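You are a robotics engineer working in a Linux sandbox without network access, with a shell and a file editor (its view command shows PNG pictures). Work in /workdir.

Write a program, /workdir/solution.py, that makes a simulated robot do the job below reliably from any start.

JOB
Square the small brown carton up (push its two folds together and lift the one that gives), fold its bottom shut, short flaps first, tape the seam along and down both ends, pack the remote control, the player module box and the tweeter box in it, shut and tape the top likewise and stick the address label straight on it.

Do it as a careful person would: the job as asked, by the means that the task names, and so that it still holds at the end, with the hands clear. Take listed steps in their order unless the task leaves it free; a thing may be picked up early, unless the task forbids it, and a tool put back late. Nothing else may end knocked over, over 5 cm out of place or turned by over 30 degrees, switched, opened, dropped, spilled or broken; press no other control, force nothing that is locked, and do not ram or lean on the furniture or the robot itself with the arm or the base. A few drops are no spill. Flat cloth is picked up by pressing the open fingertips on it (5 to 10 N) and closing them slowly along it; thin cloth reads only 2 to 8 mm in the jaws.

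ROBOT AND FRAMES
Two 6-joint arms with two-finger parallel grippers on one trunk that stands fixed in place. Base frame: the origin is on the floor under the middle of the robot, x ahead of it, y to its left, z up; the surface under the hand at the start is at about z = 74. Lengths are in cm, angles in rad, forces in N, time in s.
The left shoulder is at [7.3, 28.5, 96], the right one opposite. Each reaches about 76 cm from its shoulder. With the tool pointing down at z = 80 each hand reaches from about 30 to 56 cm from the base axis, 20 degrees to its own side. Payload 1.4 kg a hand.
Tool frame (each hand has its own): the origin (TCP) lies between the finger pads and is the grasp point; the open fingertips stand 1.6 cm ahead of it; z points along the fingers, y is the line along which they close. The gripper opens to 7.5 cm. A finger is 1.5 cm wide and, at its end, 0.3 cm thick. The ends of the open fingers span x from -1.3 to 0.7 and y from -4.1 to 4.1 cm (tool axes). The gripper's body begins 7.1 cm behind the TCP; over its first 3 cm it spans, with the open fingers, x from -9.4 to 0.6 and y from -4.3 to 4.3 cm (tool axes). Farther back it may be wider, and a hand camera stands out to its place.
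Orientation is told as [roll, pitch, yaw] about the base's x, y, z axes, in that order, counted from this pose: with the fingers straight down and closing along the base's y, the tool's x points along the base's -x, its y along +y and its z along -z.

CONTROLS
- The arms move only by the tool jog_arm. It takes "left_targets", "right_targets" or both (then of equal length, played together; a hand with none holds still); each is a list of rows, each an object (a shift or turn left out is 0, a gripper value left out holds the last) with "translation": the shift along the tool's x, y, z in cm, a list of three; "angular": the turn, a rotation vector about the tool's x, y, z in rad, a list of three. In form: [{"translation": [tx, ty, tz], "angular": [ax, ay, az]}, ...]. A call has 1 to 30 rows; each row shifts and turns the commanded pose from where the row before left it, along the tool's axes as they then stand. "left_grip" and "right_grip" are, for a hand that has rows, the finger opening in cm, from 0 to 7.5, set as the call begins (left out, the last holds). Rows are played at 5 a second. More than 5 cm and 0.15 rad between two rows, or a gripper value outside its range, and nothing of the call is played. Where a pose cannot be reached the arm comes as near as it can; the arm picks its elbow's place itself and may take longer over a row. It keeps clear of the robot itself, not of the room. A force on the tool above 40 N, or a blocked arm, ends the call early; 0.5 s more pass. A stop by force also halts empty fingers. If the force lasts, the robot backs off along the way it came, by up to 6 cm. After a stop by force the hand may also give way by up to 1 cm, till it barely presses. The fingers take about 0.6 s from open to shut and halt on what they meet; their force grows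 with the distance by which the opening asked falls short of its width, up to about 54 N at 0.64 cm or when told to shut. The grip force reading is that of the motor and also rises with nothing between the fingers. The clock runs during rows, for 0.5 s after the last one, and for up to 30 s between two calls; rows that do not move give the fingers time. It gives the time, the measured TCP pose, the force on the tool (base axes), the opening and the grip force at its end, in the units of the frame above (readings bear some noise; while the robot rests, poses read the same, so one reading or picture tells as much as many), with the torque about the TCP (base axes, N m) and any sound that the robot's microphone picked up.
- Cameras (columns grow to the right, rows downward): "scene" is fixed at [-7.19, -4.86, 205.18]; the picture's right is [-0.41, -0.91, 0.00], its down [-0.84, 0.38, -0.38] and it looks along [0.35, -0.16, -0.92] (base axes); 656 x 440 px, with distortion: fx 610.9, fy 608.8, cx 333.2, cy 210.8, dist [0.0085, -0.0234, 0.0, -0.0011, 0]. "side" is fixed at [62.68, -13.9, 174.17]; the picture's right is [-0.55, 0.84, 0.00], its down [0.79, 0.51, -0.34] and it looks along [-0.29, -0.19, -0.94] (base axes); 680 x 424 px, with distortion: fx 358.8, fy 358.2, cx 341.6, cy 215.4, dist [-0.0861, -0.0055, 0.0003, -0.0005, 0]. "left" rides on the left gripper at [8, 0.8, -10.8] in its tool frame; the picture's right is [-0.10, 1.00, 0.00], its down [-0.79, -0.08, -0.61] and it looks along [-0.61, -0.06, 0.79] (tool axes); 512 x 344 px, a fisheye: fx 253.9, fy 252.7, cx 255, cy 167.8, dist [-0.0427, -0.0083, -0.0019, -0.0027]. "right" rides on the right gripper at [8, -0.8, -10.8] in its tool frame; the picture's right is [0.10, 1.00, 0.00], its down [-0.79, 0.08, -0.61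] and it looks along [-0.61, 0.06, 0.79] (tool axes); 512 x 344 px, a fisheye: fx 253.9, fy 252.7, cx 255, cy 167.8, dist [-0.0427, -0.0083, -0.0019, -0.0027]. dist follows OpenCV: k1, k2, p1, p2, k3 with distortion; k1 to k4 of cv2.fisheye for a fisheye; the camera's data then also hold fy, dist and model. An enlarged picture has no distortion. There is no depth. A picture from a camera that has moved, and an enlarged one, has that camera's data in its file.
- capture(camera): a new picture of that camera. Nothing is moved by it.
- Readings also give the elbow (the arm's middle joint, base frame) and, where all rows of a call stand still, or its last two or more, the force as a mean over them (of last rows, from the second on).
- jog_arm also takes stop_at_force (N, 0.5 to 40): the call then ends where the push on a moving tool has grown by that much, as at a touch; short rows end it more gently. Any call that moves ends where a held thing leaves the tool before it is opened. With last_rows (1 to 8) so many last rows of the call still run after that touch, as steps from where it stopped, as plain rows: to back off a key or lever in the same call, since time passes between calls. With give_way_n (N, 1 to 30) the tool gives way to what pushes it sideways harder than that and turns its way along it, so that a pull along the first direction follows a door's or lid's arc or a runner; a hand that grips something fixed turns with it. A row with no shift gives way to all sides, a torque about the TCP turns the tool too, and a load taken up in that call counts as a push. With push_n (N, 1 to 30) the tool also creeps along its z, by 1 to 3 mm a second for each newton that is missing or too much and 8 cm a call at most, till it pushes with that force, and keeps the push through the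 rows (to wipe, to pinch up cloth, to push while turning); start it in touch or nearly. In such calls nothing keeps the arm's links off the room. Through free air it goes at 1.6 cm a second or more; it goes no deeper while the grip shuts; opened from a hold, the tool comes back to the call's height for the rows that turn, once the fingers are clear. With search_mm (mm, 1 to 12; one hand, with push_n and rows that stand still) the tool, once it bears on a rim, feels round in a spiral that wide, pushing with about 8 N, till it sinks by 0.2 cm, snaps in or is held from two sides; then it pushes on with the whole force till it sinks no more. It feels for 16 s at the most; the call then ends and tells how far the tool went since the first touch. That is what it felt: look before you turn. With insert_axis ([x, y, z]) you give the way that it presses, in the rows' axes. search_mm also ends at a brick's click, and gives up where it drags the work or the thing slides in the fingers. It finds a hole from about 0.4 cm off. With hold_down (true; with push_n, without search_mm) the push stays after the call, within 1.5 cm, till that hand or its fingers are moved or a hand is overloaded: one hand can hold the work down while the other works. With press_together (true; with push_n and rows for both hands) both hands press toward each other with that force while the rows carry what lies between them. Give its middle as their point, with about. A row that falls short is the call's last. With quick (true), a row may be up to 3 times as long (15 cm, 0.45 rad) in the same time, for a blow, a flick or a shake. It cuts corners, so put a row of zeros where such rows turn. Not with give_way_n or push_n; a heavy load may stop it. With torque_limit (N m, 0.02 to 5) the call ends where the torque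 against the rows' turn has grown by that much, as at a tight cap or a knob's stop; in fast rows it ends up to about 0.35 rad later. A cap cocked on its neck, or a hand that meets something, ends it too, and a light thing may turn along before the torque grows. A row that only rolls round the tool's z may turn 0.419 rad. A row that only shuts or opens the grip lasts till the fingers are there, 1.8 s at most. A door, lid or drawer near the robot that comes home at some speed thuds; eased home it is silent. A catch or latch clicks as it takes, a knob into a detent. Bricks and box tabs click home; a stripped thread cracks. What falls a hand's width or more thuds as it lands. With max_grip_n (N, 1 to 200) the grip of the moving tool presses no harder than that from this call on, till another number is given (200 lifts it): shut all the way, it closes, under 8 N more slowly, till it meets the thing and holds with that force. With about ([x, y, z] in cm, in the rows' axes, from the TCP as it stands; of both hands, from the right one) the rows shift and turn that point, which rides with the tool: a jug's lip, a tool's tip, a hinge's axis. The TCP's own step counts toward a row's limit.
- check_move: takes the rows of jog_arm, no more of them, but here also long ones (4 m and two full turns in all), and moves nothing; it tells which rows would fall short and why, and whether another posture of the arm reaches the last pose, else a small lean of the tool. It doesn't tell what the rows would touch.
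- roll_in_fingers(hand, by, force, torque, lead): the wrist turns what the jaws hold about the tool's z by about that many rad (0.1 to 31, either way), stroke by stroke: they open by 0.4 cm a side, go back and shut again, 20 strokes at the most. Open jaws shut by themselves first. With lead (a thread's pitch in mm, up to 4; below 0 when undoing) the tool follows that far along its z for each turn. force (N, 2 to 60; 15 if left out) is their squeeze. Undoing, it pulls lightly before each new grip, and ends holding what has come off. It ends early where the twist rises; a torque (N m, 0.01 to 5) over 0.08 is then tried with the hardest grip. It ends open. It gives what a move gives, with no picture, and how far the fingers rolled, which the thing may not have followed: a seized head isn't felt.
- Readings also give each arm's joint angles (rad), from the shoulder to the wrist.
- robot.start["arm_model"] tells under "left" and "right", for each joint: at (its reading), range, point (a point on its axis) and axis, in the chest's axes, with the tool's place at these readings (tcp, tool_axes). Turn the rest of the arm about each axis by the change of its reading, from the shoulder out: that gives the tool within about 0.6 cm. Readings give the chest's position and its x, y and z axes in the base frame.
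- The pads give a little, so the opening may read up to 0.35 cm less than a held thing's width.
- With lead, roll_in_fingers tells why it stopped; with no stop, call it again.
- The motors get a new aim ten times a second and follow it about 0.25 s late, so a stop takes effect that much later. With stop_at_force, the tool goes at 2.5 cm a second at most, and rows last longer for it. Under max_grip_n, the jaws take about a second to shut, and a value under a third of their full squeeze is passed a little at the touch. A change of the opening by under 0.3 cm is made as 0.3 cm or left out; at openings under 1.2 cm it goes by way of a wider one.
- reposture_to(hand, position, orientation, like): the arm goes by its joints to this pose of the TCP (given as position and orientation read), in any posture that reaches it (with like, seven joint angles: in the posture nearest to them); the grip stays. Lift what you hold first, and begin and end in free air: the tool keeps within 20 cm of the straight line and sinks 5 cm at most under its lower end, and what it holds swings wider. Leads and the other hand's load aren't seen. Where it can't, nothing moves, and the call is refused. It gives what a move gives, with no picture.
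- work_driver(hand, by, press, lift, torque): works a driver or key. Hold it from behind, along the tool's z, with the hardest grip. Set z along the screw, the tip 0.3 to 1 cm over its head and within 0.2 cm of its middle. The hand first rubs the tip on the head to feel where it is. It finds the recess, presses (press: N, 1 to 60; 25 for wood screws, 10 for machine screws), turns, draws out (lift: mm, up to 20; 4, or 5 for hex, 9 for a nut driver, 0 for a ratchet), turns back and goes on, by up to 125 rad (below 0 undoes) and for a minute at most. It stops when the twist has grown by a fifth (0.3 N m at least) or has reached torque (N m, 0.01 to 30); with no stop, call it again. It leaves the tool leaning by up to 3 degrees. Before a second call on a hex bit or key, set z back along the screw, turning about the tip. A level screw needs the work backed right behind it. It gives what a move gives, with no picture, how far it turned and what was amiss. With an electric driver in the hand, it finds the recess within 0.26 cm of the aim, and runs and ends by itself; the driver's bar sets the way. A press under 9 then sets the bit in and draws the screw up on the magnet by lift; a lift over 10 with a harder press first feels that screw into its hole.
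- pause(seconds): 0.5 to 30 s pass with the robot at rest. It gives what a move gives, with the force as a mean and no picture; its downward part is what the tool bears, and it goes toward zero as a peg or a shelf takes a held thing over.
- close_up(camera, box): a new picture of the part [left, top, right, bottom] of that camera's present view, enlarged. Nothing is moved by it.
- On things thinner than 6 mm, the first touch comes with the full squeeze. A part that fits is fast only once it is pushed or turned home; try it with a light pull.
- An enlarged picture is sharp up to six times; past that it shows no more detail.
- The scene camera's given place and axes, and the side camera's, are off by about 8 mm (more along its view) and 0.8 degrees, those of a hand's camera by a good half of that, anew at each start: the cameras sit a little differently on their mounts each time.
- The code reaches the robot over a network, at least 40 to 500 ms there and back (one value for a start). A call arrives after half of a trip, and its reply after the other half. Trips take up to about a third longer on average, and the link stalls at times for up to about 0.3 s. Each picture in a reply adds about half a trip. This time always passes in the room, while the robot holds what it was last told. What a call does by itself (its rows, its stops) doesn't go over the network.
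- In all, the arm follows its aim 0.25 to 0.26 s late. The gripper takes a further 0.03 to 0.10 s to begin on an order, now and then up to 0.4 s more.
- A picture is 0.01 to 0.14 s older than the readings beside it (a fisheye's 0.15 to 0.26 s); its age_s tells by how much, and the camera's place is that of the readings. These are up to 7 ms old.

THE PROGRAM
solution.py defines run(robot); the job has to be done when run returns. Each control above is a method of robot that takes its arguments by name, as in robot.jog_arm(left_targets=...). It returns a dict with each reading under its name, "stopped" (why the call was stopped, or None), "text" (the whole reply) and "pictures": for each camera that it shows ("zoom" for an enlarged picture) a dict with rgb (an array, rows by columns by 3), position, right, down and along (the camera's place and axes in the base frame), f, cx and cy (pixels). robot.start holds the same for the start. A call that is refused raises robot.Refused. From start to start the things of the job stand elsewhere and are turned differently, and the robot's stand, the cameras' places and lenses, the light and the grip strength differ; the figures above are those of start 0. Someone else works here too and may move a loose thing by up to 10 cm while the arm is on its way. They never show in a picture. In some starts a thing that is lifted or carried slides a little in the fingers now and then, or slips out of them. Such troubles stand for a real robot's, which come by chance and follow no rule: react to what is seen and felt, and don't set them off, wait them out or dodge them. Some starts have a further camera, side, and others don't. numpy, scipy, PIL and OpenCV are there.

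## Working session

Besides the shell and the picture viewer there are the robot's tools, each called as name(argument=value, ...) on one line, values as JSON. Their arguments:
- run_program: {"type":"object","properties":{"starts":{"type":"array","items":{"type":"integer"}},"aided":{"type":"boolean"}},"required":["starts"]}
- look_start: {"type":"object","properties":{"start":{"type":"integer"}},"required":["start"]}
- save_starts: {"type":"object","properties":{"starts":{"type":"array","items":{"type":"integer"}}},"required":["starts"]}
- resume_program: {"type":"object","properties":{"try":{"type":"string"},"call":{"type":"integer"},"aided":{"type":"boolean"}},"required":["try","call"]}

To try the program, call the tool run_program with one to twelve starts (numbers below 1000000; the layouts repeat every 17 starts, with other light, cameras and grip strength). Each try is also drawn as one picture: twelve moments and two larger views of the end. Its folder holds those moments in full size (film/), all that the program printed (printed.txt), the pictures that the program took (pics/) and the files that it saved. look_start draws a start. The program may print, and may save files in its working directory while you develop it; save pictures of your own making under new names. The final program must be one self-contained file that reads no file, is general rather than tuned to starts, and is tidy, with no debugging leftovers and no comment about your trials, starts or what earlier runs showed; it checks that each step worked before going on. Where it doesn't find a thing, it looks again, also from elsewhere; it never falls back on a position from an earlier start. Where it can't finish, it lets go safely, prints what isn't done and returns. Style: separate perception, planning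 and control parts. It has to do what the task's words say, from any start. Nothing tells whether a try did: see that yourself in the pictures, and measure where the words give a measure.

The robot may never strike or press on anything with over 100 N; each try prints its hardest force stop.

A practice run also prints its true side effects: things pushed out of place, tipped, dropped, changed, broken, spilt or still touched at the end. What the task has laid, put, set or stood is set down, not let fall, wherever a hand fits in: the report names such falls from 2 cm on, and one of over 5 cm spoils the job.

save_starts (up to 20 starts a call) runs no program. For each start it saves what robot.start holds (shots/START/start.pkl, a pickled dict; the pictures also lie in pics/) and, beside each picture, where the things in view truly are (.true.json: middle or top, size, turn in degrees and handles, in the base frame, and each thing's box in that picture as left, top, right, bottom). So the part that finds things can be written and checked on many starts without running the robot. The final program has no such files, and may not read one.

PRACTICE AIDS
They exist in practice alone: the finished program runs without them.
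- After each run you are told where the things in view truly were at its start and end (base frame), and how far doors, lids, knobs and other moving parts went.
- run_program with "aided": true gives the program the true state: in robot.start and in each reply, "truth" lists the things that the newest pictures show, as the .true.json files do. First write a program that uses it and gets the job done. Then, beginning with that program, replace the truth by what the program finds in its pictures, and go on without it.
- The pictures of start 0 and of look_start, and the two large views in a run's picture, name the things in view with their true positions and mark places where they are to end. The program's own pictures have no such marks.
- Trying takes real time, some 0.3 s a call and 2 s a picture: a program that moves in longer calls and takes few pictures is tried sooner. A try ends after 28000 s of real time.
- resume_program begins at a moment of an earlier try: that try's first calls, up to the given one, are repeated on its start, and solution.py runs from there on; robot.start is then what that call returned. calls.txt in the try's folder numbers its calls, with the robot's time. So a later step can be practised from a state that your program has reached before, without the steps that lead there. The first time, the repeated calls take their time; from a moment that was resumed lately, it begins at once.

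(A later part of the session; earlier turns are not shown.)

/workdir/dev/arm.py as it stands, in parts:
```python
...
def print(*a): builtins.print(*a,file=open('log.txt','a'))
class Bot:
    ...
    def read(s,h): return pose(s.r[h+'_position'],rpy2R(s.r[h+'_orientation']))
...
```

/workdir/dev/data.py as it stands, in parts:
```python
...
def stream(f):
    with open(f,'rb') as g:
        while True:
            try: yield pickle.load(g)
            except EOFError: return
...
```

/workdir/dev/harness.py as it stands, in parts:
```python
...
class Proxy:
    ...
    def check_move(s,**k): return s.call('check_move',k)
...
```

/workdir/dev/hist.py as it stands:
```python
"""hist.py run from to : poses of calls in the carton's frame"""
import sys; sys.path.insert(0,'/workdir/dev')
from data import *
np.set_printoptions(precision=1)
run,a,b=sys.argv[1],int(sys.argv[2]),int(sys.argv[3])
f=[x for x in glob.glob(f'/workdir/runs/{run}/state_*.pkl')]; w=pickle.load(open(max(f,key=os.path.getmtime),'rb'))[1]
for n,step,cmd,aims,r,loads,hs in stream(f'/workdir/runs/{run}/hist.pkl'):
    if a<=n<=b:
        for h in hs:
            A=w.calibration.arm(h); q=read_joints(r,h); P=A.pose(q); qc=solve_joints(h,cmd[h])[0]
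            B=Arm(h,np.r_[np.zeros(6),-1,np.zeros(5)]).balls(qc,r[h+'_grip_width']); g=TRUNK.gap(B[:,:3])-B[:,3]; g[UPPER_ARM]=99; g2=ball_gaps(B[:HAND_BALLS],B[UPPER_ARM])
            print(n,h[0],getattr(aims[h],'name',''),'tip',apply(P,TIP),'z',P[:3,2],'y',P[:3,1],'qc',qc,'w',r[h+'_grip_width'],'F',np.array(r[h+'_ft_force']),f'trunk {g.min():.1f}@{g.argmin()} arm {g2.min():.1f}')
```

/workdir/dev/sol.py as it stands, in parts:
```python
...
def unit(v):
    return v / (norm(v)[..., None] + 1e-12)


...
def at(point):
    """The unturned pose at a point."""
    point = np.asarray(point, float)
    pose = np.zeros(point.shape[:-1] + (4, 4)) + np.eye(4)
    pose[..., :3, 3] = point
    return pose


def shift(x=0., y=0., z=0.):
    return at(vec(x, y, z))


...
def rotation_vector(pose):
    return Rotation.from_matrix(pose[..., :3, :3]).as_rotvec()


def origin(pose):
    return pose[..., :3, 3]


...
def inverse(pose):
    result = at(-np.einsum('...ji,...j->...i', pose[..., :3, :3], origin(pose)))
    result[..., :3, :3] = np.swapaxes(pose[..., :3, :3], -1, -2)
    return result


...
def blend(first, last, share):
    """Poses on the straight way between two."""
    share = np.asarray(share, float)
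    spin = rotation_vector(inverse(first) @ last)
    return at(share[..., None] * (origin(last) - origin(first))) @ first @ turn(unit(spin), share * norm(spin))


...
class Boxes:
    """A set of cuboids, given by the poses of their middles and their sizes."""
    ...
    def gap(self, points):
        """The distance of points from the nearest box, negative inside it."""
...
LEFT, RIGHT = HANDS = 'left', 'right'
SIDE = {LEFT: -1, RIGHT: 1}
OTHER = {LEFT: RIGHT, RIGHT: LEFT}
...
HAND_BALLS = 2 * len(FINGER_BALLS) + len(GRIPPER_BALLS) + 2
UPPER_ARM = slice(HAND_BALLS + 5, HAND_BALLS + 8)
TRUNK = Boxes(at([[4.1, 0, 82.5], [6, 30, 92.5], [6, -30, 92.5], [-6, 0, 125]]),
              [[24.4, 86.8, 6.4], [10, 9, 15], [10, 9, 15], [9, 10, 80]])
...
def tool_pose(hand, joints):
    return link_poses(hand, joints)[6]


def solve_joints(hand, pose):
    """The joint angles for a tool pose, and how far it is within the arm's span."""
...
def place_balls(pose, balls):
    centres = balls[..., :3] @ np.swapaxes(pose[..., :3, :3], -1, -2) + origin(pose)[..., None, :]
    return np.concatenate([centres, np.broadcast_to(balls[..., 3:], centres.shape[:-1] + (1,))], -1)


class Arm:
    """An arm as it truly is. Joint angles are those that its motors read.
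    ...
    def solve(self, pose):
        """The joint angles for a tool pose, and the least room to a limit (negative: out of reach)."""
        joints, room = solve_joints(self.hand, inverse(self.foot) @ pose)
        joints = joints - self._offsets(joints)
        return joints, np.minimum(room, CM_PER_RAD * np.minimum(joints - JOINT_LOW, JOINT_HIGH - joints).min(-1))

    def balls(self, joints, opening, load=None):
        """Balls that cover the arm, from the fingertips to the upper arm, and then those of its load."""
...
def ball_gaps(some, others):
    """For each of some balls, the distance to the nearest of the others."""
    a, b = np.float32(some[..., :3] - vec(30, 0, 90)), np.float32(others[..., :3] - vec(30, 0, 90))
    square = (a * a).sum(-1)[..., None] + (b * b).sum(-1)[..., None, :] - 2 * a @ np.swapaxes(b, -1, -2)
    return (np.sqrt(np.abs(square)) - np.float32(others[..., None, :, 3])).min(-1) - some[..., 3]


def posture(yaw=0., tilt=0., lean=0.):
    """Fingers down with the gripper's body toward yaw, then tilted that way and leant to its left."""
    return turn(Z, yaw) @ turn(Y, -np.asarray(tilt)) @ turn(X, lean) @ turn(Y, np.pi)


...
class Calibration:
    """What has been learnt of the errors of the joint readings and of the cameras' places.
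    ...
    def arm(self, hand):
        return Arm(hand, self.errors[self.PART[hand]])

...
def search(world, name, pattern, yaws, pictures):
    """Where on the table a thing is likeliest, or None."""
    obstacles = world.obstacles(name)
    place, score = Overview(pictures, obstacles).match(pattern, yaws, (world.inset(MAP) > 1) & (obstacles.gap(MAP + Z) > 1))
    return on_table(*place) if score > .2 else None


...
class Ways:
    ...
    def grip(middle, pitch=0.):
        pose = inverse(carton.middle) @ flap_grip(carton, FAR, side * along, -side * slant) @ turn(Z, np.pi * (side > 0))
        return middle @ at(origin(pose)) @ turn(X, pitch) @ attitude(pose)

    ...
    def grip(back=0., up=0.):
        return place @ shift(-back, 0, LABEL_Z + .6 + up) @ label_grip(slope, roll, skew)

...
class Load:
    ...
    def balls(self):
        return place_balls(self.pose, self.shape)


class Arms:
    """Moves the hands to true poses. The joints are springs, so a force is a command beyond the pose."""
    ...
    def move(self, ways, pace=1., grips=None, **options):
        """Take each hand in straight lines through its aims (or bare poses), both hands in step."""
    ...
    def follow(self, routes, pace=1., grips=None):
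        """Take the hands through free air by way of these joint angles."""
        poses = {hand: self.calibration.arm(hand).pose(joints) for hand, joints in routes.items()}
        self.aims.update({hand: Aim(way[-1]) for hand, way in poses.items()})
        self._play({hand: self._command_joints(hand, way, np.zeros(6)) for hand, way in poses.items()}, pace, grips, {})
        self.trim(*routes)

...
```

```bash
cd /workdir && python3 dev/hist.py 065_start12 409 425 | grep ' l ' | cut -c1-200; python3 dev/hist.py 065_start16 542 545| cut -c1-200;  python3 dev/hist.py 065_start5 119 121| cut -c1-200; python3 dev/hist.py 065_start7 170 172| cut -c1-200;  python3 dev/hist.py 065_start7 181 181| cut -c1-200; python3 dev/hist.py 065_start15 206 206| cut -c1-200
```

```text
410 l  tip [ 22.4 -17.1  90.2] z [ 0.8 -0.6 -0.2] y [0.4 0.1 0.9] qc [-0.4  0.9  1.2  0.9  0.8 -1. ] w 5.46 F [ 0.1 -0.3 -1.1] trunk 16.0@37 arm 20.6
411 l  tip [ 22.3 -17.1  90.3] z [ 0.8 -0.6 -0.2] y [0.4 0.1 0.9] qc [-1.5  0.6  2.1 -0.7 -0.9  1. ] w 5.46 F [ 0.3 -1.3  0.5] trunk 1.1@9 arm 15.3
413 l leave tip [ 22.2 -17.3  95.7] z [ 0.8 -0.6 -0.2] y [0.4 0.1 0.9] qc [-1.5  0.6  2.1 -0.7 -0.9  1. ] w 5.46 F [ 1.7 -0.5 -2.2] trunk 0.8@9 arm 15.3
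415 l  tip [ 21.3 -15.3  90. ] z [ 0.8 -0.6 -0.2] y [0.3 0.  1. ] qc [-1.5  0.5  2.  -0.5 -0.9  1. ] w 5.46 F [ 1.2 -5.1 -2.1] trunk 3.7@32 arm 15.7
416 l  tip [ 21.3 -15.2  89.9] z [ 0.8 -0.6 -0.2] y [0.3 0.  1. ] qc [-1.6  0.6  2.1 -0.7 -0.9  1.1] w 5.46 F [ 1.2 -0.5  1.3] trunk 0.9@9 arm 15.0
418 l leave tip [ 21.3 -15.2  94.4] z [ 0.8 -0.6 -0.2] y [0.3 0.  1. ] qc [-1.6  0.6  2.1 -0.7 -0.9  1.1] w 5.46 F [ 1.4 -0.3 -3.3] trunk 0.6@9 arm 14.9
420 l  tip [ 21.3 -15.   89.9] z [ 0.8 -0.6 -0.2] y [0.3 0.  1. ] qc [-1.6  0.4  2.1 -0.6 -0.9  1.1] w 5.46 F [0.3 6.6 2.4] trunk 2.5@32 arm 15.1
425 l reach tip [ 21.4 -15.   89.9] z [ 0.8 -0.6 -0.2] y [0.3 0.  1. ] qc [-1.6  0.6  2.2 -0.7 -0.9  1.1] w 5.46 F [-0.1  1.3  0.8] trunk 0.4@9 arm 14.8
544 r lower tip [20.1 -6.2 81.2] z [-0.2 -0.2 -1. ] y [-0.8  0.6  0. ] qc [ 1.   0.6  1.7  1.1 -0.   0. ] w 6.56 F [-1.3 -0.4  0.2] trunk 0.2@4 arm 11.3
545 l  tip [  7.   10.8 105.5] z [ 0.1 -0.4 -0.9] y [ 0.4  0.8 -0.4] qc [-1.5 -0.6  1.9  1.3 -0.2 -1.1] w 4.48 F [1.7 1.8 0.5] trunk 5.1@9 arm 14.1
121 l lower tip [45.5  7.8 74.2] z [-0.4 -0.5 -0.8] y [ 0.4  0.7 -0.6] qc [-0.3  1.5  0.3  1.5  0.6  0.4] w 0.0 F [ 9.3 -1.3  2.7] trunk 15.4@37 arm 16.3
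121 r lower tip [ 26.6 -24.3  75.3] z [ 0.   0.6 -0.8] y [-0.   0.8  0.6] qc [-0.2  0.4  2.4  0.6 -0.6 -0.2] w 0.99 F [ 1.5 -0.4 -0.1] trunk 2.5@30 arm 8.9
172 l reach tip [20.9  0.6 89.3] z [ 0.7 -0.7 -0.2] y [ 0.3 -0.   1. ] qc [-1.6  0.3  3.  -1.4 -0.8  1.1] w 5.51 F [-2.3 -0.3  1.1] trunk 0.2@9 arm 1.3
181 l  tip [ 17.1   9.7 100.7] z [ 0.4 -0.6 -0.7] y [ 0.5 -0.4  0.7] qc [-1.9 -0.5  2.9 -0.5 -1.   0.9] w 5.51 F [-1.1 -1.2 -2. ] trunk 1.3@32 arm 2.2
181 r  tip [23.  -2.8 91.9] z [ 0.9  0.4 -0.2] y [-0.4  0.3 -0.9] qc [ 1.9 -0.7  1.9  1.3  0.5  1.4] w 5.51 F [ 1.3  1.  -5.2] trunk 3.0@2 arm 15.2
206 l  tip [17.8 -7.5 91.4] z [ 0.6 -0.8 -0.2] y [0.4 0.1 0.9] qc [-0.3  0.   2.3  0.3  0.5 -0.2] w 5.48 F [-0.5 -0.6 -1.2] trunk 8.4@30 arm 12.7
```

View /workdir/runs/065_start12/film.png

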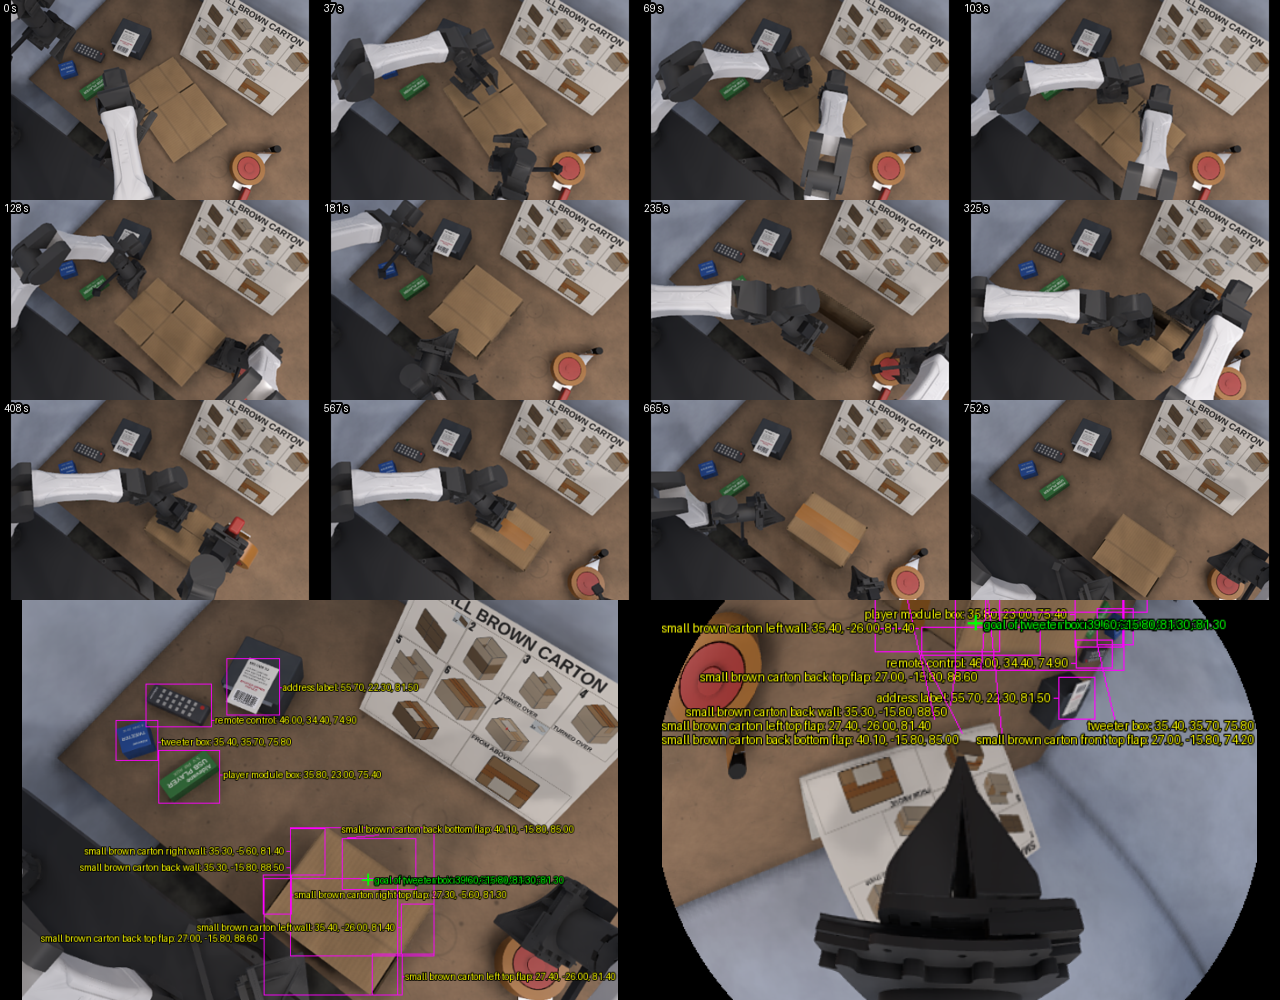

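```bash
cd /workdir && grep -h -i -A3 "would" runs/02[78]*/printed.txt runs/02[78]*/log.txt 2>/dev/null | cut -c1-500 | head -20; python3 dev/tube.py 065_start12 397 409 | cut -c1-160
```

```text
101 TEXT right hand would fall short: row 1 (row 1: the arm would meet the other arm; short by 0.5 cm and 0.017 rad; another posture of the arm reaches the last pose)
lean 0.45 0
102 TEXT every row is in reach
lean 0.45 90
397  [40.3 -14.6 11.9] y91 r90 p0 s90  l[36.1 -1.3 10.7]w0.0 r[36.3 -27.9 10.6]w0.0
402 pinch [40.4 -14.6 11.9] y91 r90 p0 s90  l[36.0 -4.2 10.9]w0.0 r[36.5 -25.1 10.7]w0.0
403 swing [40.2 -15.8 12.1] y91 r-34 p1 s90  l[41.8 -5.4 16.8]w0.0 r[42.1 -26.1 16.6]w0.0
404 lower [40.8 -15.8 8.7] y90 r-27 p-0 s90  l[42.2 -5.3 11.3]w0.0 r[42.1 -26.1 11.4]w0.0
405 leave [35.3 -15.8 7.4] y90 r0 p0 s90  l[42.3 -2.5 11.1]w0.0 r[42.1 -29.1 11.4]w0.0
```

```bash
cd /workdir && cat > dev/probe.py <<'EOF'
import sys; sys.path.insert(0,'/workdir/dev'); sys.dont_write_bytecode=True
from sol import *
import pickle
NOM=np.r_[np.zeros(6),-1,np.zeros(5)]
def gaps(h,q,w):
    B=Arm(h,NOM).balls(q,w); g=TRUNK.gap(B[...,:3])-B[...,3]; g[...,UPPER_ARM]=99
    return g.min(-1),ball_gaps(B[...,:HAND_BALLS,:],B[...,UPPER_ARM,:]).min(-1),B
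def run(robot):
    cal=Calibration(); arms=Arms(robot,cal); rng=np.random.default_rng(int(abs(robot.start['left_position'][0]*1000))); out=[]
    home={h:np.array([0,0,1.5,1.3,0,0]) for h in HANDS}
    for h in HANDS:
        o=OTHER[h]
        arms.move({k:[shift(z=10)@arms.aims[k].pose] for k in HANDS}) if h==LEFT else None
        arms.follow({h:home[h][None],o:(home[o]+[-SIDE[o]*1.3,0,0,0,0,0])[None]})
        for w in (0,7.5):
            arms.grip({h:w}); arms.grip({h:w}); n=0; ob=arms.balls(o)
            while n<230:
                N=400
                P=at(rng.uniform([12,-52,75],[45,52,115],(N,3)))@posture(rng.uniform(-3.1,3.1,N),rng.uniform(-.5,1.6,N),rng.uniform(-1.2,1.2,N))
                q,room=Arm(h,NOM).solve(P); g,ga,_=gaps(h,q,w)
                for i in np.flatnonzero((room>.5)&(np.minimum(g,ga)<-.5)&(np.minimum(g,ga)>-3.5))[:6]:
                    d=unit(rng.normal(size=(30,3))+[1,0,1])*9; S=at(d)@P[i]; qs,r=Arm(h,NOM).solve(S); gs,gas,_=gaps(h,qs,w); k=np.flatnonzero((r>.5)&(np.minimum(gs,gas)>4.5))
                    if not len(k): continue
                    k=k[0]; q0=solve_joints(h,arms.commands[h])[0]; way=np.linspace(q0,qs[k],13)[1:]; gw,gaw,B=gaps(h,way,w)
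                    if min(gw.min(),gaw.min())<4.4 or ball_gaps(B,ob).min()<6: continue
                    line=blend(S[k],P[i],np.arange(1,19)/18)
                    if Arm(h,NOM).solve(line)[1].min()<.3: continue
                    poses=np.concatenate([[arms.commands[h]],tool_pose(h,way),line])
                    rows=[{'translation':origin(r).tolist(),'angular':rotation_vector(r).tolist()} for r in inverse(poses[:-1])@poses[1:]]
                    try: t=robot.check_move(**{h+'_targets':rows})['text']
                    except robot.Refused as e: t='REFUSED '+str(e)
                    out.append((h,w,poses[1:],t)); n+=1
    pickle.dump(out,open('probe.pkl','wb'))
EOF
cat > solution.py <<'EOF'
import sys; sys.path.insert(0,'/workdir/dev')
from probe import run
EOF
```

```text
(no output)
```

run_program(starts=[12,5], aided=true)

```text
start 12: the program crashed; ended at 211 s after 471 calls; force stops 0; side effects: none; picture: runs/066_start12/film.png
truly, at the start (base frame, cm): remote control middle [46.0, 34.4, 74.9], turned -169.0 degrees; small brown carton inside top [45.6, 2.7, 81.3], turned -110.0 degrees; player module box middle [35.8, 23.0, 75.4], turned 163.0 degrees; tweeter box middle [35.4, 35.7, 75.8], turned 145.0 degrees; address label middle [55.7, 22.3, 81.5], turned -79.0 degrees; small brown carton back bottom flap middle [37.0, -9.1, 75.1], turned to 0.0 degrees (shut 90.0, open 0.0); small brown carton right bottom flap middle [36.4, -12.1, 74.4], turned to -0.0 degrees (shut 90.0, open 0.0); small brown carton front bottom flap middle [41.7, 4.1, 74.2], turned to 0.0 degrees (shut 90.0, open 0.0); small brown carton left bottom flap middle [43.1, 6.8, 74.8], turned to 0.0 degrees (shut 90.0, open 0.0); small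 brown carton back wall middle [44.9, -11.9, 75.1], turned to 178.0 degrees (shut 90.0, open 0.0); small brown carton left wall middle [50.6, 4.1, 74.8], turned to 2.0 degrees (shut 90.0, open 0.0); label feeder middle [58.9, 22.9, 77.7], turned -79.0 degrees; small brown carton back top flap middle [52.8, -14.7, 75.1], turned to 0.0 degrees (shut 90.0, open 0.0); small brown carton front top flap middle [57.5, -1.5, 74.2], turned to 0.0 degrees (shut 90.0, open 0.0); small brown carton left top flap middle [58.2, 1.4, 74.8], turned to 0.0 degrees (shut 90.0, open 0.0); red tape gun middle [39.8, -39.8, 76.9], turned 7.0 degrees
truly, at the end (base frame, cm): remote control middle [46.0, 34.4, 74.9], turned -169.0 degrees; small brown carton inside top [45.6, 2.7, 81.3], turned -110.0 degrees; player module box middle [35.8, 23.0, 75.4], turned 163.0 degrees; tweeter box middle [35.4, 35.7, 75.8], turned 145.0 degrees; address label middle [55.7, 22.3, 81.5], turned -79.0 degrees; red tape gun middle [39.8, -39.8, 76.9], turned 7.0 degrees; filter board middle [28.0, -72.5, 75.0], turned -92.0 degrees; rubber seal middle [36.5, -73.4, 74.4], turned -92.0 degrees; cone driver middle [45.5, -73.7, 75.8], turned -92.0 degrees; label feeder middle [58.9, 22.9, 77.7], turned -79.0 degrees; line transformer middle [27.7, -81.0, 75.7], turned -92.0 degrees
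truly, parts that move: small brown carton back bottom flap turns from 90 (shut) to 0 (open) degrees: 0 at the start, 0 to 0 on the way, 0 at the end; small brown carton right bottom flap turns from 90 (shut) to 0 (open) degrees: -0 at the start, -0 to -0 on the way, -0 at the end; small brown carton front bottom flap turns from 90 (shut) to 0 (open) degrees: 0 at the start, 0 to 0 on the way, 0 at the end; small brown carton left bottom flap turns from 90 (shut) to 0 (open) degrees: 0 at the start, 0 to 0 on the way, 0 at the end; small brown carton back wall turns from 90 (shut) to 0 (open) degrees: 178 at the start, 178 to 178 on the way, 178 at the end; small brown carton left wall turns from 90 (shut) to 0 (open) degrees: 2 at the start, 2 to 2 on the way, 2 at the end; small brown carton back top flap turns from 90 (shut) to 0 (open) degrees: 0 at the start, 0 to 0 on the way, 0 at the end; small brown carton front top flap turns from 90 (shut) to 0 (open) degrees: 0 at the start, 0 to 0 on the way, 0 at the end
Traceback (most recent call last):
  File "/workdir/dev/probe.py", line 14, in run
    arms.follow({h:home[h][None],o:(home[o]+[-SIDE[o]*1.3,0,0,0,0,0])[None]})
    ~~~~~~~~~~~^^^^^^^^^^^^^^^^^^^^^^^^^^^^^^^^^^^^^^^^^^^^^^^^^^^^^^^^^^^^^^
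  File "/workdir/dev/sol.py", line 2013, in follow
    self._play({hand: self._command_joints(hand, way, np.zeros(6)) for hand, way in poses.items()}, pace, grips, {})
    ~~~~~~~~~~^^^^^^^^^^^^^^^^^^^^^^^^^^^^^^^^^^^^^^^^^^^^^^^^^^^^^^^^^^^^^^^^^^^^^^^^^^^^^^^^^^^^^^^^^^^^^^^^^^^^^^
  File "/workdir/dev/sol.py", line 2073, in _play
    self._jog({hand: np.concatenate([[self.commands[hand]], way[start:start + 30]]) for hand, way in poses.items()},
    ~~~~~~~~~^^^^^^^^^^^^^^^^^^^^^^^^^^^^^^^^^^^^^^^^^^^^^^^^^^^^^^^^^^^^^^^^^^^^^^^^^^^^^^^^^^^^^^^^^^^^^^^^^^^^^^^
  File "/workdir/dev/sol.py", line 2087, in _jog
    self._give_up(f'a move was stopped ({self.readings["stopped"]})')
    ~~~~~~~~~~~~~^^^^^^^^^^^^^^^^^^^^^^^^^^^^^^^^^^^^^^^^^^^^^^^^^^^^
  File "/workdir/dev/sol.py", line 2098, in _give_up
    raise Trouble(reason)
sol.Trouble: a move was stopped (stopped in row 6 (left hand): the arm was blocked (forearm on something outside); the commanded pose is now the measured one)

start 5: the program crashed; ended at 108 s after 472 calls; force stops 0; side effects: none; picture: runs/066_start5/film.png
truly, at the start (base frame, cm): remote control middle [47.7, -1.6, 74.9], turned 30.0 degrees; small brown carton inside top [29.1, -7.1, 81.3], turned -149.0 degrees; player module box middle [47.4, 18.5, 75.4], turned -122.0 degrees; tweeter box middle [51.8, 6.7, 75.8], turned -21.0 degrees; address label middle [66.7, 1.8, 81.5], turned -153.0 degrees; small brown carton left top flap middle [38.0, -16.0, 74.8], turned to 0.0 degrees (shut 90.0, open 0.0); small brown carton front top flap middle [35.6, -17.8, 74.2], turned to 0.0 degrees (shut 90.0, open 0.0); small brown carton left wall middle [33.9, -9.1, 74.8], turned to 2.0 degrees (shut 90.0, open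 0.0); small brown carton back top flap middle [23.7, -25.1, 75.1], turned to 0.0 degrees (shut 90.0, open 0.0); small brown carton left bottom flap middle [29.7, -2.3, 74.8], turned to 0.0 degrees (shut 90.0, open 0.0); small brown carton back wall middle [19.3, -17.9, 75.1], turned to 178.0 degrees (shut 90.0, open 0.0); carton leaflet middle [50.0, -35.8, 87.3], turned -128.0 degrees; small brown carton front bottom flap middle [27.0, -3.5, 74.2], turned to 0.0 degrees (shut 90.0, open 0.0); small brown carton back bottom flap middle [15.0, -10.7, 75.1], turned to 0.0 degrees (shut 90.0, open 0.0); label feeder middle [68.2, -1.1, 77.7], turned -153.0 degrees; red tape gun middle [17.7, -56.2, 76.9], turned -21.0 degrees
truly, at the end (base frame, cm): remote control middle [47.7, -1.6, 74.9], turned 30.0 degrees; small brown carton inside top [29.1, -7.1, 81.3], turned -149.0 degrees; player module box middle [47.4, 18.5, 75.4], turned -122.0 degrees; tweeter box middle [51.8, 6.7, 75.8], turned -21.0 degrees; address label middle [66.7, 1.8, 81.5], turned -153.0 degrees; red tape gun middle [17.7, -56.2, 76.9], turned -21.0 degrees; carton leaflet middle [50.0, -35.8, 87.3], turned -128.0 degrees; small brown carton back top flap middle [23.7, -25.1, 75.1], turned to 0.0 degrees (shut 90.0, open 0.0)
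truly, parts that move: small brown carton left top flap turns from 90 (shut) to 0 (open) degrees: 0 at the start, 0 to 0 on the way, 0 at the end; small brown carton front top flap turns from 90 (shut) to 0 (open) degrees: 0 at the start, 0 to 0 on the way, 0 at the end; small brown carton left wall turns from 90 (shut) to 0 (open) degrees: 2 at the start, 2 to 2 on the way, 2 at the end; small brown carton back top flap turns from 90 (shut) to 0 (open) degrees: 0 at the start, 0 to 0 on the way, 0 at the end; small brown carton left bottom flap turns from 90 (shut) to 0 (open) degrees: 0 at the start, 0 to 0 on the way, 0 at the end; small brown carton back wall turns from 90 (shut) to 0 (open) degrees: 178 at the start, 178 to 178 on the way, 178 at the end; small brown carton front bottom flap turns from 90 (shut) to 0 (open) degrees: 0 at the start, 0 to 0 on the way, 0 at the end; small brown carton back bottom flap turns from 90 (shut) to 0 (open) degrees: 0 at the start, 0 to 0 on the way, 0 at the end
Traceback (most recent call last):
  File "/workdir/dev/probe.py", line 14, in run
    arms.follow({h:home[h][None],o:(home[o]+[-SIDE[o]*1.3,0,0,0,0,0])[None]})
    ~~~~~~~~~~~^^^^^^^^^^^^^^^^^^^^^^^^^^^^^^^^^^^^^^^^^^^^^^^^^^^^^^^^^^^^^^
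  File "/workdir/dev/sol.py", line 2013, in follow
    self._play({hand: self._command_joints(hand, way, np.zeros(6)) for hand, way in poses.items()}, pace, grips, {})
    ~~~~~~~~~~^^^^^^^^^^^^^^^^^^^^^^^^^^^^^^^^^^^^^^^^^^^^^^^^^^^^^^^^^^^^^^^^^^^^^^^^^^^^^^^^^^^^^^^^^^^^^^^^^^^^^^
  File "/workdir/dev/sol.py", line 2073, in _play
    self._jog({hand: np.concatenate([[self.commands[hand]], way[start:start + 30]]) for hand, way in poses.items()},
    ~~~~~~~~~^^^^^^^^^^^^^^^^^^^^^^^^^^^^^^^^^^^^^^^^^^^^^^^^^^^^^^^^^^^^^^^^^^^^^^^^^^^^^^^^^^^^^^^^^^^^^^^^^^^^^^^
  File "/workdir/dev/sol.py", line 2087, in _jog
    self._give_up(f'a move was stopped ({self.readings["stopped"]})')
    ~~~~~~~~~~~~~^^^^^^^^^^^^^^^^^^^^^^^^^^^^^^^^^^^^^^^^^^^^^^^^^^^^
  File "/workdir/dev/sol.py", line 2098, in _give_up
    raise Trouble(reason)
sol.Trouble: a move was stopped (stopped in row 6 (left hand): the arm was blocked; the commanded pose is now the measured one)
```

```bash
cd /workdir && python3 - <<'EOF'
s=open('dev/probe.py').read()
s=s.replace("(home[o]+[-SIDE[o]*1.3,0,0,0,0,0])[None]","np.array([[0,-.1,.9,.9,0,0]])").replace("out.append((h,w,poses[1:],t)); n+=1","pickle.dump((h,w,poses[1:],t),open('probe.pkl','ab')); n+=1").replace("    pickle.dump(out,open('probe.pkl','wb'))\n","").replace("n<230","n<400")
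open('dev/probe.py','w').write(s)
EOF
grep -n "def walls" -A12 src/c*.py | head -40
```

```text
src/c4_eyes.py:50:    def walls(self):
src/c4_eyes.py-51-        return Boxes(self.table @ at([[-10, 0, 50], [0, self.depth + 10, 50]]), [[20, 400, 200], [400, 20, 200]])
src/c4_eyes.py-52-
src/c4_eyes.py-53-    def inset(self, points):
src/c4_eyes.py-54-        """How far points are from the table's edges, negative beyond them."""
src/c4_eyes.py-55-        along, deep, _ = np.moveaxis(apply(inverse(self.table), points), -1, 0)
src/c4_eyes.py-56-        return np.minimum(along, np.minimum(deep, self.depth - deep))
src/c4_eyes.py-57-
src/c4_eyes.py-58-    def obstacles(self, *without):
src/c4_eyes.py-59-        boxes = self.walls() + self.clutter
src/c4_eyes.py-60-        if self.carton and 'carton' not in without:
src/c4_eyes.py-61-            boxes += self.carton.boxes()
src/c4_eyes.py-62-        for name, place in self.places.items():
```

run_program(starts=[12], aided=true)

```text
start 12: the program ran to its end; ended at 699 s after 1618 calls; force stops 0; side effects: none; picture: runs/067_start12/film.png
truly, at the start (base frame, cm): remote control middle [46.0, 34.4, 74.9], turned -169.0 degrees; small brown carton inside top [45.6, 2.7, 81.3], turned -110.0 degrees; player module box middle [35.8, 23.0, 75.4], turned 163.0 degrees; tweeter box middle [35.4, 35.7, 75.8], turned 145.0 degrees; address label middle [55.7, 22.3, 81.5], turned -79.0 degrees; small brown carton back bottom flap middle [37.0, -9.1, 75.1], turned to 0.0 degrees (shut 90.0, open 0.0); small brown carton right bottom flap middle [36.4, -12.1, 74.4], turned to -0.0 degrees (shut 90.0, open 0.0); small brown carton front bottom flap middle [41.7, 4.1, 74.2], turned to 0.0 degrees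 (shut 90.0, open 0.0); small brown carton left bottom flap middle [43.1, 6.8, 74.8], turned to 0.0 degrees (shut 90.0, open 0.0); small brown carton back wall middle [44.9, -11.9, 75.1], turned to 178.0 degrees (shut 90.0, open 0.0); small brown carton left wall middle [50.6, 4.1, 74.8], turned to 2.0 degrees (shut 90.0, open 0.0); label feeder middle [58.9, 22.9, 77.7], turned -79.0 degrees; small brown carton back top flap middle [52.8, -14.7, 75.1], turned to 0.0 degrees (shut 90.0, open 0.0); small brown carton front top flap middle [57.5, -1.5, 74.2], turned to 0.0 degrees (shut 90.0, open 0.0); small brown carton left top flap middle [58.2, 1.4, 74.8], turned to 0.0 degrees (shut 90.0, open 0.0); red tape gun middle [39.8, -39.8, 76.9], turned 7.0 degrees
truly, at the end (base frame, cm): remote control middle [46.0, 34.4, 74.9], turned -169.0 degrees; small brown carton inside top [45.6, 2.7, 81.3], turned -110.0 degrees; player module box middle [35.8, 23.0, 75.4], turned 163.0 degrees; tweeter box middle [35.4, 35.7, 75.8], turned 145.0 degrees; address label middle [55.7, 22.3, 81.5], turned -79.0 degrees; red tape gun middle [39.8, -39.8, 76.9], turned 7.0 degrees; small brown carton right wall middle [43.9, -14.8, 74.4], turned to 2.0 degrees (shut 90.0, open 0.0); small brown carton right bottom flap middle [36.4, -12.1, 74.4], turned to -0.0 degrees (shut 90.0, open 0.0); small brown carton back wall middle [44.9, -11.9, 75.1], turned to 178.0 degrees (shut 90.0, open 0.0); small brown carton back bottom flap middle [37.0, -9.1, 75.1], turned to 0.0 degrees (shut 90.0, open 0.0); small brown carton back top flap middle [52.8, -14.7, 75.1], turned to 0.0 degrees (shut 90.0, open 0.0)
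truly, parts that move: small brown carton back bottom flap turns from 90 (shut) to 0 (open) degrees: 0 at the start, 0 to 0 on the way, 0 at the end; small brown carton right bottom flap turns from 90 (shut) to 0 (open) degrees: -0 at the start, -0 to -0 on the way, -0 at the end; small brown carton front bottom flap turns from 90 (shut) to 0 (open) degrees: 0 at the start, 0 to 0 on the way, 0 at the end; small brown carton left bottom flap turns from 90 (shut) to 0 (open) degrees: 0 at the start, 0 to 0 on the way, 0 at the end; small brown carton back wall turns from 90 (shut) to 0 (open) degrees: 178 at the start, 178 to 178 on the way, 178 at the end; small brown carton left wall turns from 90 (shut) to 0 (open) degrees: 2 at the start, 2 to 2 on the way, 2 at the end; small brown carton back top flap turns from 90 (shut) to 0 (open) degrees: 0 at the start, 0 to 0 on the way, 0 at the end; small brown carton front top flap turns from 90 (shut) to 0 (open) degrees: 0 at the start, 0 to 0 on the way, 0 at the end
```

```bash
cd /workdir && cat > tmp/pr.py <<'EOF'
import sys; sys.path.insert(0,'/workdir/dev')
from data import *
from collections import Counter,defaultdict
R=list(stream('/workdir/runs/067_start12/probe.pkl'))
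for r in R[:3]: print(r[3][:400])
NOM=np.r_[np.zeros(6),-1,np.zeros(5)]
cal=pickle.load(open('/workdir/runs/065_start12/state_up2.pkl','rb'))[1].calibration if 0 else None
out=[]
for h,w,P,t in R:
    m=re.search(r'\(row (\d+): ([^;]*); short by ([\d.]+) cm and ([\d.]+)',t)
    out.append((h,w,P,int(m[1]) if m else 0,m[2] if m else 'ok',float(m[3]) if m else 0))
print(Counter(o[4] for o in out)); print(Counter(o[3] for o in out))
pickle.dump(out,open('/workdir/tmp/probes.pkl','wb'))
EOF
python3 tmp/pr.py
```

```text
left hand would fall short: row 26, 27, 28, 29, 30 (row 26: the arm would meet the robot's body; short by 0.5 cm and 0.0 rad; no clear posture reaches the last pose from here; it does with the tool turned by [-0.175, -0.017, -0.192] rad about the base axes)
every row is in reach
every row is in reach
Counter({"the arm would meet the robot's body": 1442, 'ok': 128, 'the arm would meet the other arm': 37})
Counter({27: 231, 26: 230, 25: 228, 28: 197, 24: 167, 29: 148, 23: 137, 0: 128, 30: 87, 22: 40, 21: 10, 20: 2, 19: 2})
```

```bash
cd /workdir && cat > tmp/pr2.py <<'EOF'
import sys; sys.path.insert(0,'/workdir/dev')
from data import *
import harness
from collections import Counter,defaultdict
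out=pickle.load(open('/workdir/tmp/probes.pkl','rb'))
NOM=np.r_[np.zeros(6),-1,np.zeros(5)]
cal=pickle.load(open('/workdir/runs/065_start12/state_up2.pkl','rb'))[1].calibration
for nm in ('nom','true'):
  S=defaultdict(list)
  for h,w,P,row,why,short in out:
    if 'body' not in why: continue
    q=solve_joints(h,P[row-1])[0]; A=Arm(h,NOM) if nm=='nom' else cal.arm(h); B=A.balls(q,w)
    g=np.array([Boxes(p,s).gap(B[:,:3])-B[:,3] for p,s in zip(TRUNK.poses,TRUNK.sizes)]+[np.r_[ball_gaps(B[:HAND_BALLS],B[UPPER_ARM]),[99]*8]]); g[:,UPPER_ARM]=99
    i,j=np.unravel_index(g.argmin(),g.shape); part='finger' if j<16 else 'grip' if j<27 else 'wrist' if j==27 else 'cam' if j<31 else 'link%d'%j
    S[i,part].append(g.min()+short)
  print(nm)
  for k,v in sorted(S.items()): print(k,len(v),np.percentile(v,[0,10,50,90,100]).round(1))
EOF
python3 tmp/pr2.py
```

```text
nom
(np.int64(0), 'cam') 434 [-1.5 -0.6 -0.1  0.6  2.4]
(np.int64(0), 'finger') 574 [-0.6 -0.1  0.3  0.7  1.1]
(np.int64(0), 'grip') 137 [-0.8 -0.5 -0.   0.4  1.3]
(np.int64(0), 'link31') 2 [-0.3 -0.2  0.1  0.4  0.4]
(np.int64(0), 'link32') 46 [-0.3 -0.3 -0.2 -0.1  0.1]
(np.int64(0), 'wrist') 28 [-0.6 -0.6 -0.2  0.1  0.4]
(np.int64(1), 'cam') 53 [-1.8 -0.9  0.   1.1  2.1]
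(np.int64(1), 'finger') 8 [-0.6 -0.5  0.5  1.4  1.7]
(np.int64(1), 'grip') 3 [-0.2 -0.1  0.3  0.7  0.8]
(np.int64(1), 'wrist') 1 [-0.2 -0.2 -0.2 -0.2 -0.2]
(np.int64(2), 'cam') 62 [-1.5 -1.1 -0.   1.4  2.4]
(np.int64(2), 'finger') 12 [-1.2 -1.   0.3  1.3  2.3]
(np.int64(2), 'grip') 8 [-0.6 -0.3  0.2  1.1  1.3]
(np.int64(2), 'link32') 1 [0.2 0.2 0.2 0.2 0.2]
(np.int64(3), 'cam') 2 [-0.8 -0.8 -0.7 -0.7 -0.7]
(np.int64(3), 'link31') 17 [-1.  -0.8 -0.4  0.   0.2]
(np.int64(3), 'link32') 16 [-1.3 -1.  -0.5 -0.2  1. ]
(np.int64(3), 'link33') 2 [-1.1 -1.1 -1.1 -1.1 -1.1]
(np.int64(3), 'link37') 2 [-2.5 -2.4 -2.  -1.6 -1.5]
(np.int64(4), 'cam') 34 [-1.3 -0.5 -0.   0.7  1.3]
true
(np.int64(0), 'cam') 424 [-3.  -1.3 -0.3  0.7  2.8]
(np.int64(0), 'finger') 587 [-1.7 -0.6  0.1  1.   2.2]
(np.int64(0), 'grip') 129 [-1.8 -1.2 -0.4  0.5  1.2]
(np.int64(0), 'link31') 2 [-0.6 -0.5 -0.   0.4  0.5]
(np.int64(0), 'link32') 42 [-1.5 -1.4 -0.6 -0.1  0.4]
(np.int64(0), 'wrist') 28 [-1.5 -1.  -0.4  0.   1.2]
(np.int64(1), 'cam') 55 [-2.4 -1.5 -0.1  1.1  2.5]
(np.int64(1), 'finger') 7 [-0.9 -0.6  0.7  1.3  1.6]
(np.int64(1), 'grip') 4 [-0.4 -0.3 -0.1  0.6  0.9]
(np.int64(1), 'link31') 1 [0.2 0.2 0.2 0.2 0.2]
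(np.int64(1), 'link32') 3 [-0.3 -0.2  0.1  0.7  0.8]
(np.int64(1), 'wrist') 1 [-0.9 -0.9 -0.9 -0.9 -0.9]
(np.int64(2), 'cam') 63 [-2.7 -1.3 -0.   1.   2.5]
(np.int64(2), 'finger') 13 [-2.4 -1.3  0.2  1.2  2.2]
(np.int64(2), 'grip') 10 [-1.2 -0.4  0.   1.3  1.9]
(np.int64(2), 'link32') 1 [-0.2 -0.2 -0.2 -0.2 -0.2]
(np.int64(2), 'wrist') 1 [-0.7 -0.7 -0.7 -0.7 -0.7]
(np.int64(3), 'cam') 2 [-1.5 -1.4 -1.  -0.5 -0.4]
(np.int64(3), 'link31') 17 [-2.1 -1.9 -1.4 -0.5 -0. ]
(np.int64(3), 'link32') 18 [-2.6 -2.2 -1.3  0.4  0.9]
(np.int64(3), 'link33') 2 [-2.4 -2.4 -2.4 -2.4 -2.4]
(np.int64(3), 'link37') 3 [-3.2 -2.8 -1.3  0.8  1.3]
(np.int64(4), 'cam') 29 [-1.3 -1.1 -0.1  1.3  2. ]
```

```bash
cd /workdir && cat > tmp/pr3.py <<'EOF'
import sys; sys.path.insert(0,'/workdir/dev')
from data import *
from scipy.optimize import least_squares
out=pickle.load(open('/workdir/tmp/probes.pkl','rb'))
NOM=np.r_[np.zeros(6),-1,np.zeros(5)]
Bs=[];Ps=[];sh=[];hs=[]
for h,w,P,row,why,short in out:
    if 'body' not in why: continue
    q=solve_joints(h,P[row-1])[0]; Bs.append(Arm(h,NOM).balls(q,w)); Ps.append(P[row-1]); sh.append(short); hs.append(SIDE[h])
Bs,Ps,sh,hs=map(np.array,(Bs,Ps,sh,hs))
def res(p,full=False):
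    cam=p[:16].reshape(4,4); 
    c=np.array([place_balls(P,cam*[1,-s,1,1]) for P,s in zip(Ps,hs)]) if 0 else place_balls(Ps,cam[None]*np.stack([1+0*hs,-hs,1+0*hs,1+0*hs],-1)[:,None])
    T=Boxes(at([[4.1+p[22]/2,0,82.5+p[23]/2],[p[16],p[17],p[18]],[p[16],-p[17],p[18]],[-6,0,125]]),[[24.4+p[22],86.8+p[24],6.4+p[23]],p[19:22],p[19:22],[9,10,80]])
    B=np.concatenate([Bs[:,:30],c,Bs[:,31:38]],1); g=T.gap(B[...,:3])-B[...,3]; g[:,:36]=np.minimum(g[:,:36],ball_gaps(B[:,:36],Bs[:,UPPER_ARM]))
    if full: return g.min(1)+sh,g.argmin(1),B
    return np.r_[g.min(1)+sh-.2,.15*(p-p0)]
p0=np.r_[8.4,1,-11.5,1.3, 8.4,-1,-11.5,1.3, 9.2,1,-12.8,1.3,9.2,-1,-12.8,1.3, 6,30,92.5,10,9,15,0,0,0]
r=least_squares(res,p0,loss='soft_l1',f_scale=.7); p=r.x; print(p[:16].reshape(4,4),p[16:]); e,j,B=res(p,True); print(np.percentile(e,[0,1,10,50,90,99,100]))
for i in np.argsort(-e)[:14]: print(round(e[i],1),j[i],B[i,j[i]],hs[i])
EOF
python3 tmp/pr3.py
```

```text
[[  8.41   1.   -11.52   1.19]
 [  8.4   -1.   -11.16   0.44]
 [  9.23   1.   -12.6    0.9 ]
 [  9.63  -1.   -12.73  -0.1 ]] [ 6.  30.  92.5 10.   9.  15.   0.   0.   0. ]
[-2.55 -0.89 -0.32  0.2   0.69  1.71  2.96]
3.0 30 [ 9.45 20.2  89.36  1.19] -1
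2.7 30 [ 6.   19.93 89.04  1.19] -1
2.5 30 [  8.72 -20.64  88.91   1.19] 1
2.3 31 [  6.58 -18.99  87.86   0.44] 1
2.3 8 [ 14.11 -28.54  94.52   1.3 ] 1
2.3 32 [  6.94 -40.54  88.37   0.9 ] 1
2.2 9 [ 19.3  -22.81  85.77   1.3 ] 1
2.2 31 [  8.46 -36.61  90.16   0.44] 1
2.1 32 [  4.48 -22.92  97.92   0.9 ] 1
2.1 33 [  3.75 -35.98  90.01  -0.1 ] 1
2.0 33 [ 12.36 -27.63  94.9   -0.1 ] 1
1.9 30 [ 4.18 19.19 88.4   1.19] -1
1.8 32 [  8.01 -23.28  96.14   0.9 ] 1
1.8 32 [ 6.33 23.13 90.96  0.9 ] -1
```

```bash
cd /workdir && python3 - <<'EOF'
s=open('tmp/pr3.py').read()
s=s.replace("[-6,0,125]]),","[-6,0,125],[p[25],30,p[26]],[p[25],-30,p[26]]]),").replace("[9,10,80]])","[9,10,80],p[27:30],p[27:30]])").replace("15,0,0,0]","15,0,0,0, 6,87,14,14,3]")
s=s.replace("r=least_squares(res,p0,","jac=lambda p:np.array([(res(p+d)-res(p-d))/.2 for d in np.eye(len(p))*.1]).T\nr=least_squares(res,p0,jac,max_nfev=40,")
open('tmp/pr3.py','w').write(s)
EOF
python3 tmp/pr3.py
```

```text
[[  8.46   1.95 -10.78   0.08]
 [  8.97  -0.05 -10.7    0.08]
 [  8.51   0.98 -12.36   1.35]
 [ 10.29  -0.35 -12.35  -0.02]] [ 6.43 30.08 95.99  9.95  8.98  8.12 -0.09  0.1   0.35  4.17 88.24 11.25 18.05  2.33]
[-2.55 -0.83 -0.26  0.19  0.63  1.03  2.18]
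2.2 32 [  4.78 -22.46  98.44   1.35] 1
1.9 32 [  8.6  -22.82  96.2    1.35] 1
1.9 8 [ 14.11 -28.54  94.52   1.3 ] 1
1.6 32 [ 13.89 -29.33  95.21   1.35] 1
1.4 32 [ 9.52 23.4  97.79  1.35] -1
1.4 24 [  9.46 -23.31  95.54   1.7 ] 1
1.3 9 [13.47 27.23 95.6   1.3 ] -1
1.3 33 [  6.83  29.99 101.96  -0.02] -1
1.3 32 [13.51 32.16 96.1   1.35] -1
1.2 32 [ 13.47 -27.34  93.16   1.35] 1
1.2 33 [ 3.51 35.36 96.9  -0.02] -1
1.2 29 [ 9.86 36.16 99.31  0.9 ] -1
1.1 32 [  5.   -37.69  91.29   1.35] 1
1.1 32 [ 9.09 23.6  94.37  1.35] -1
```

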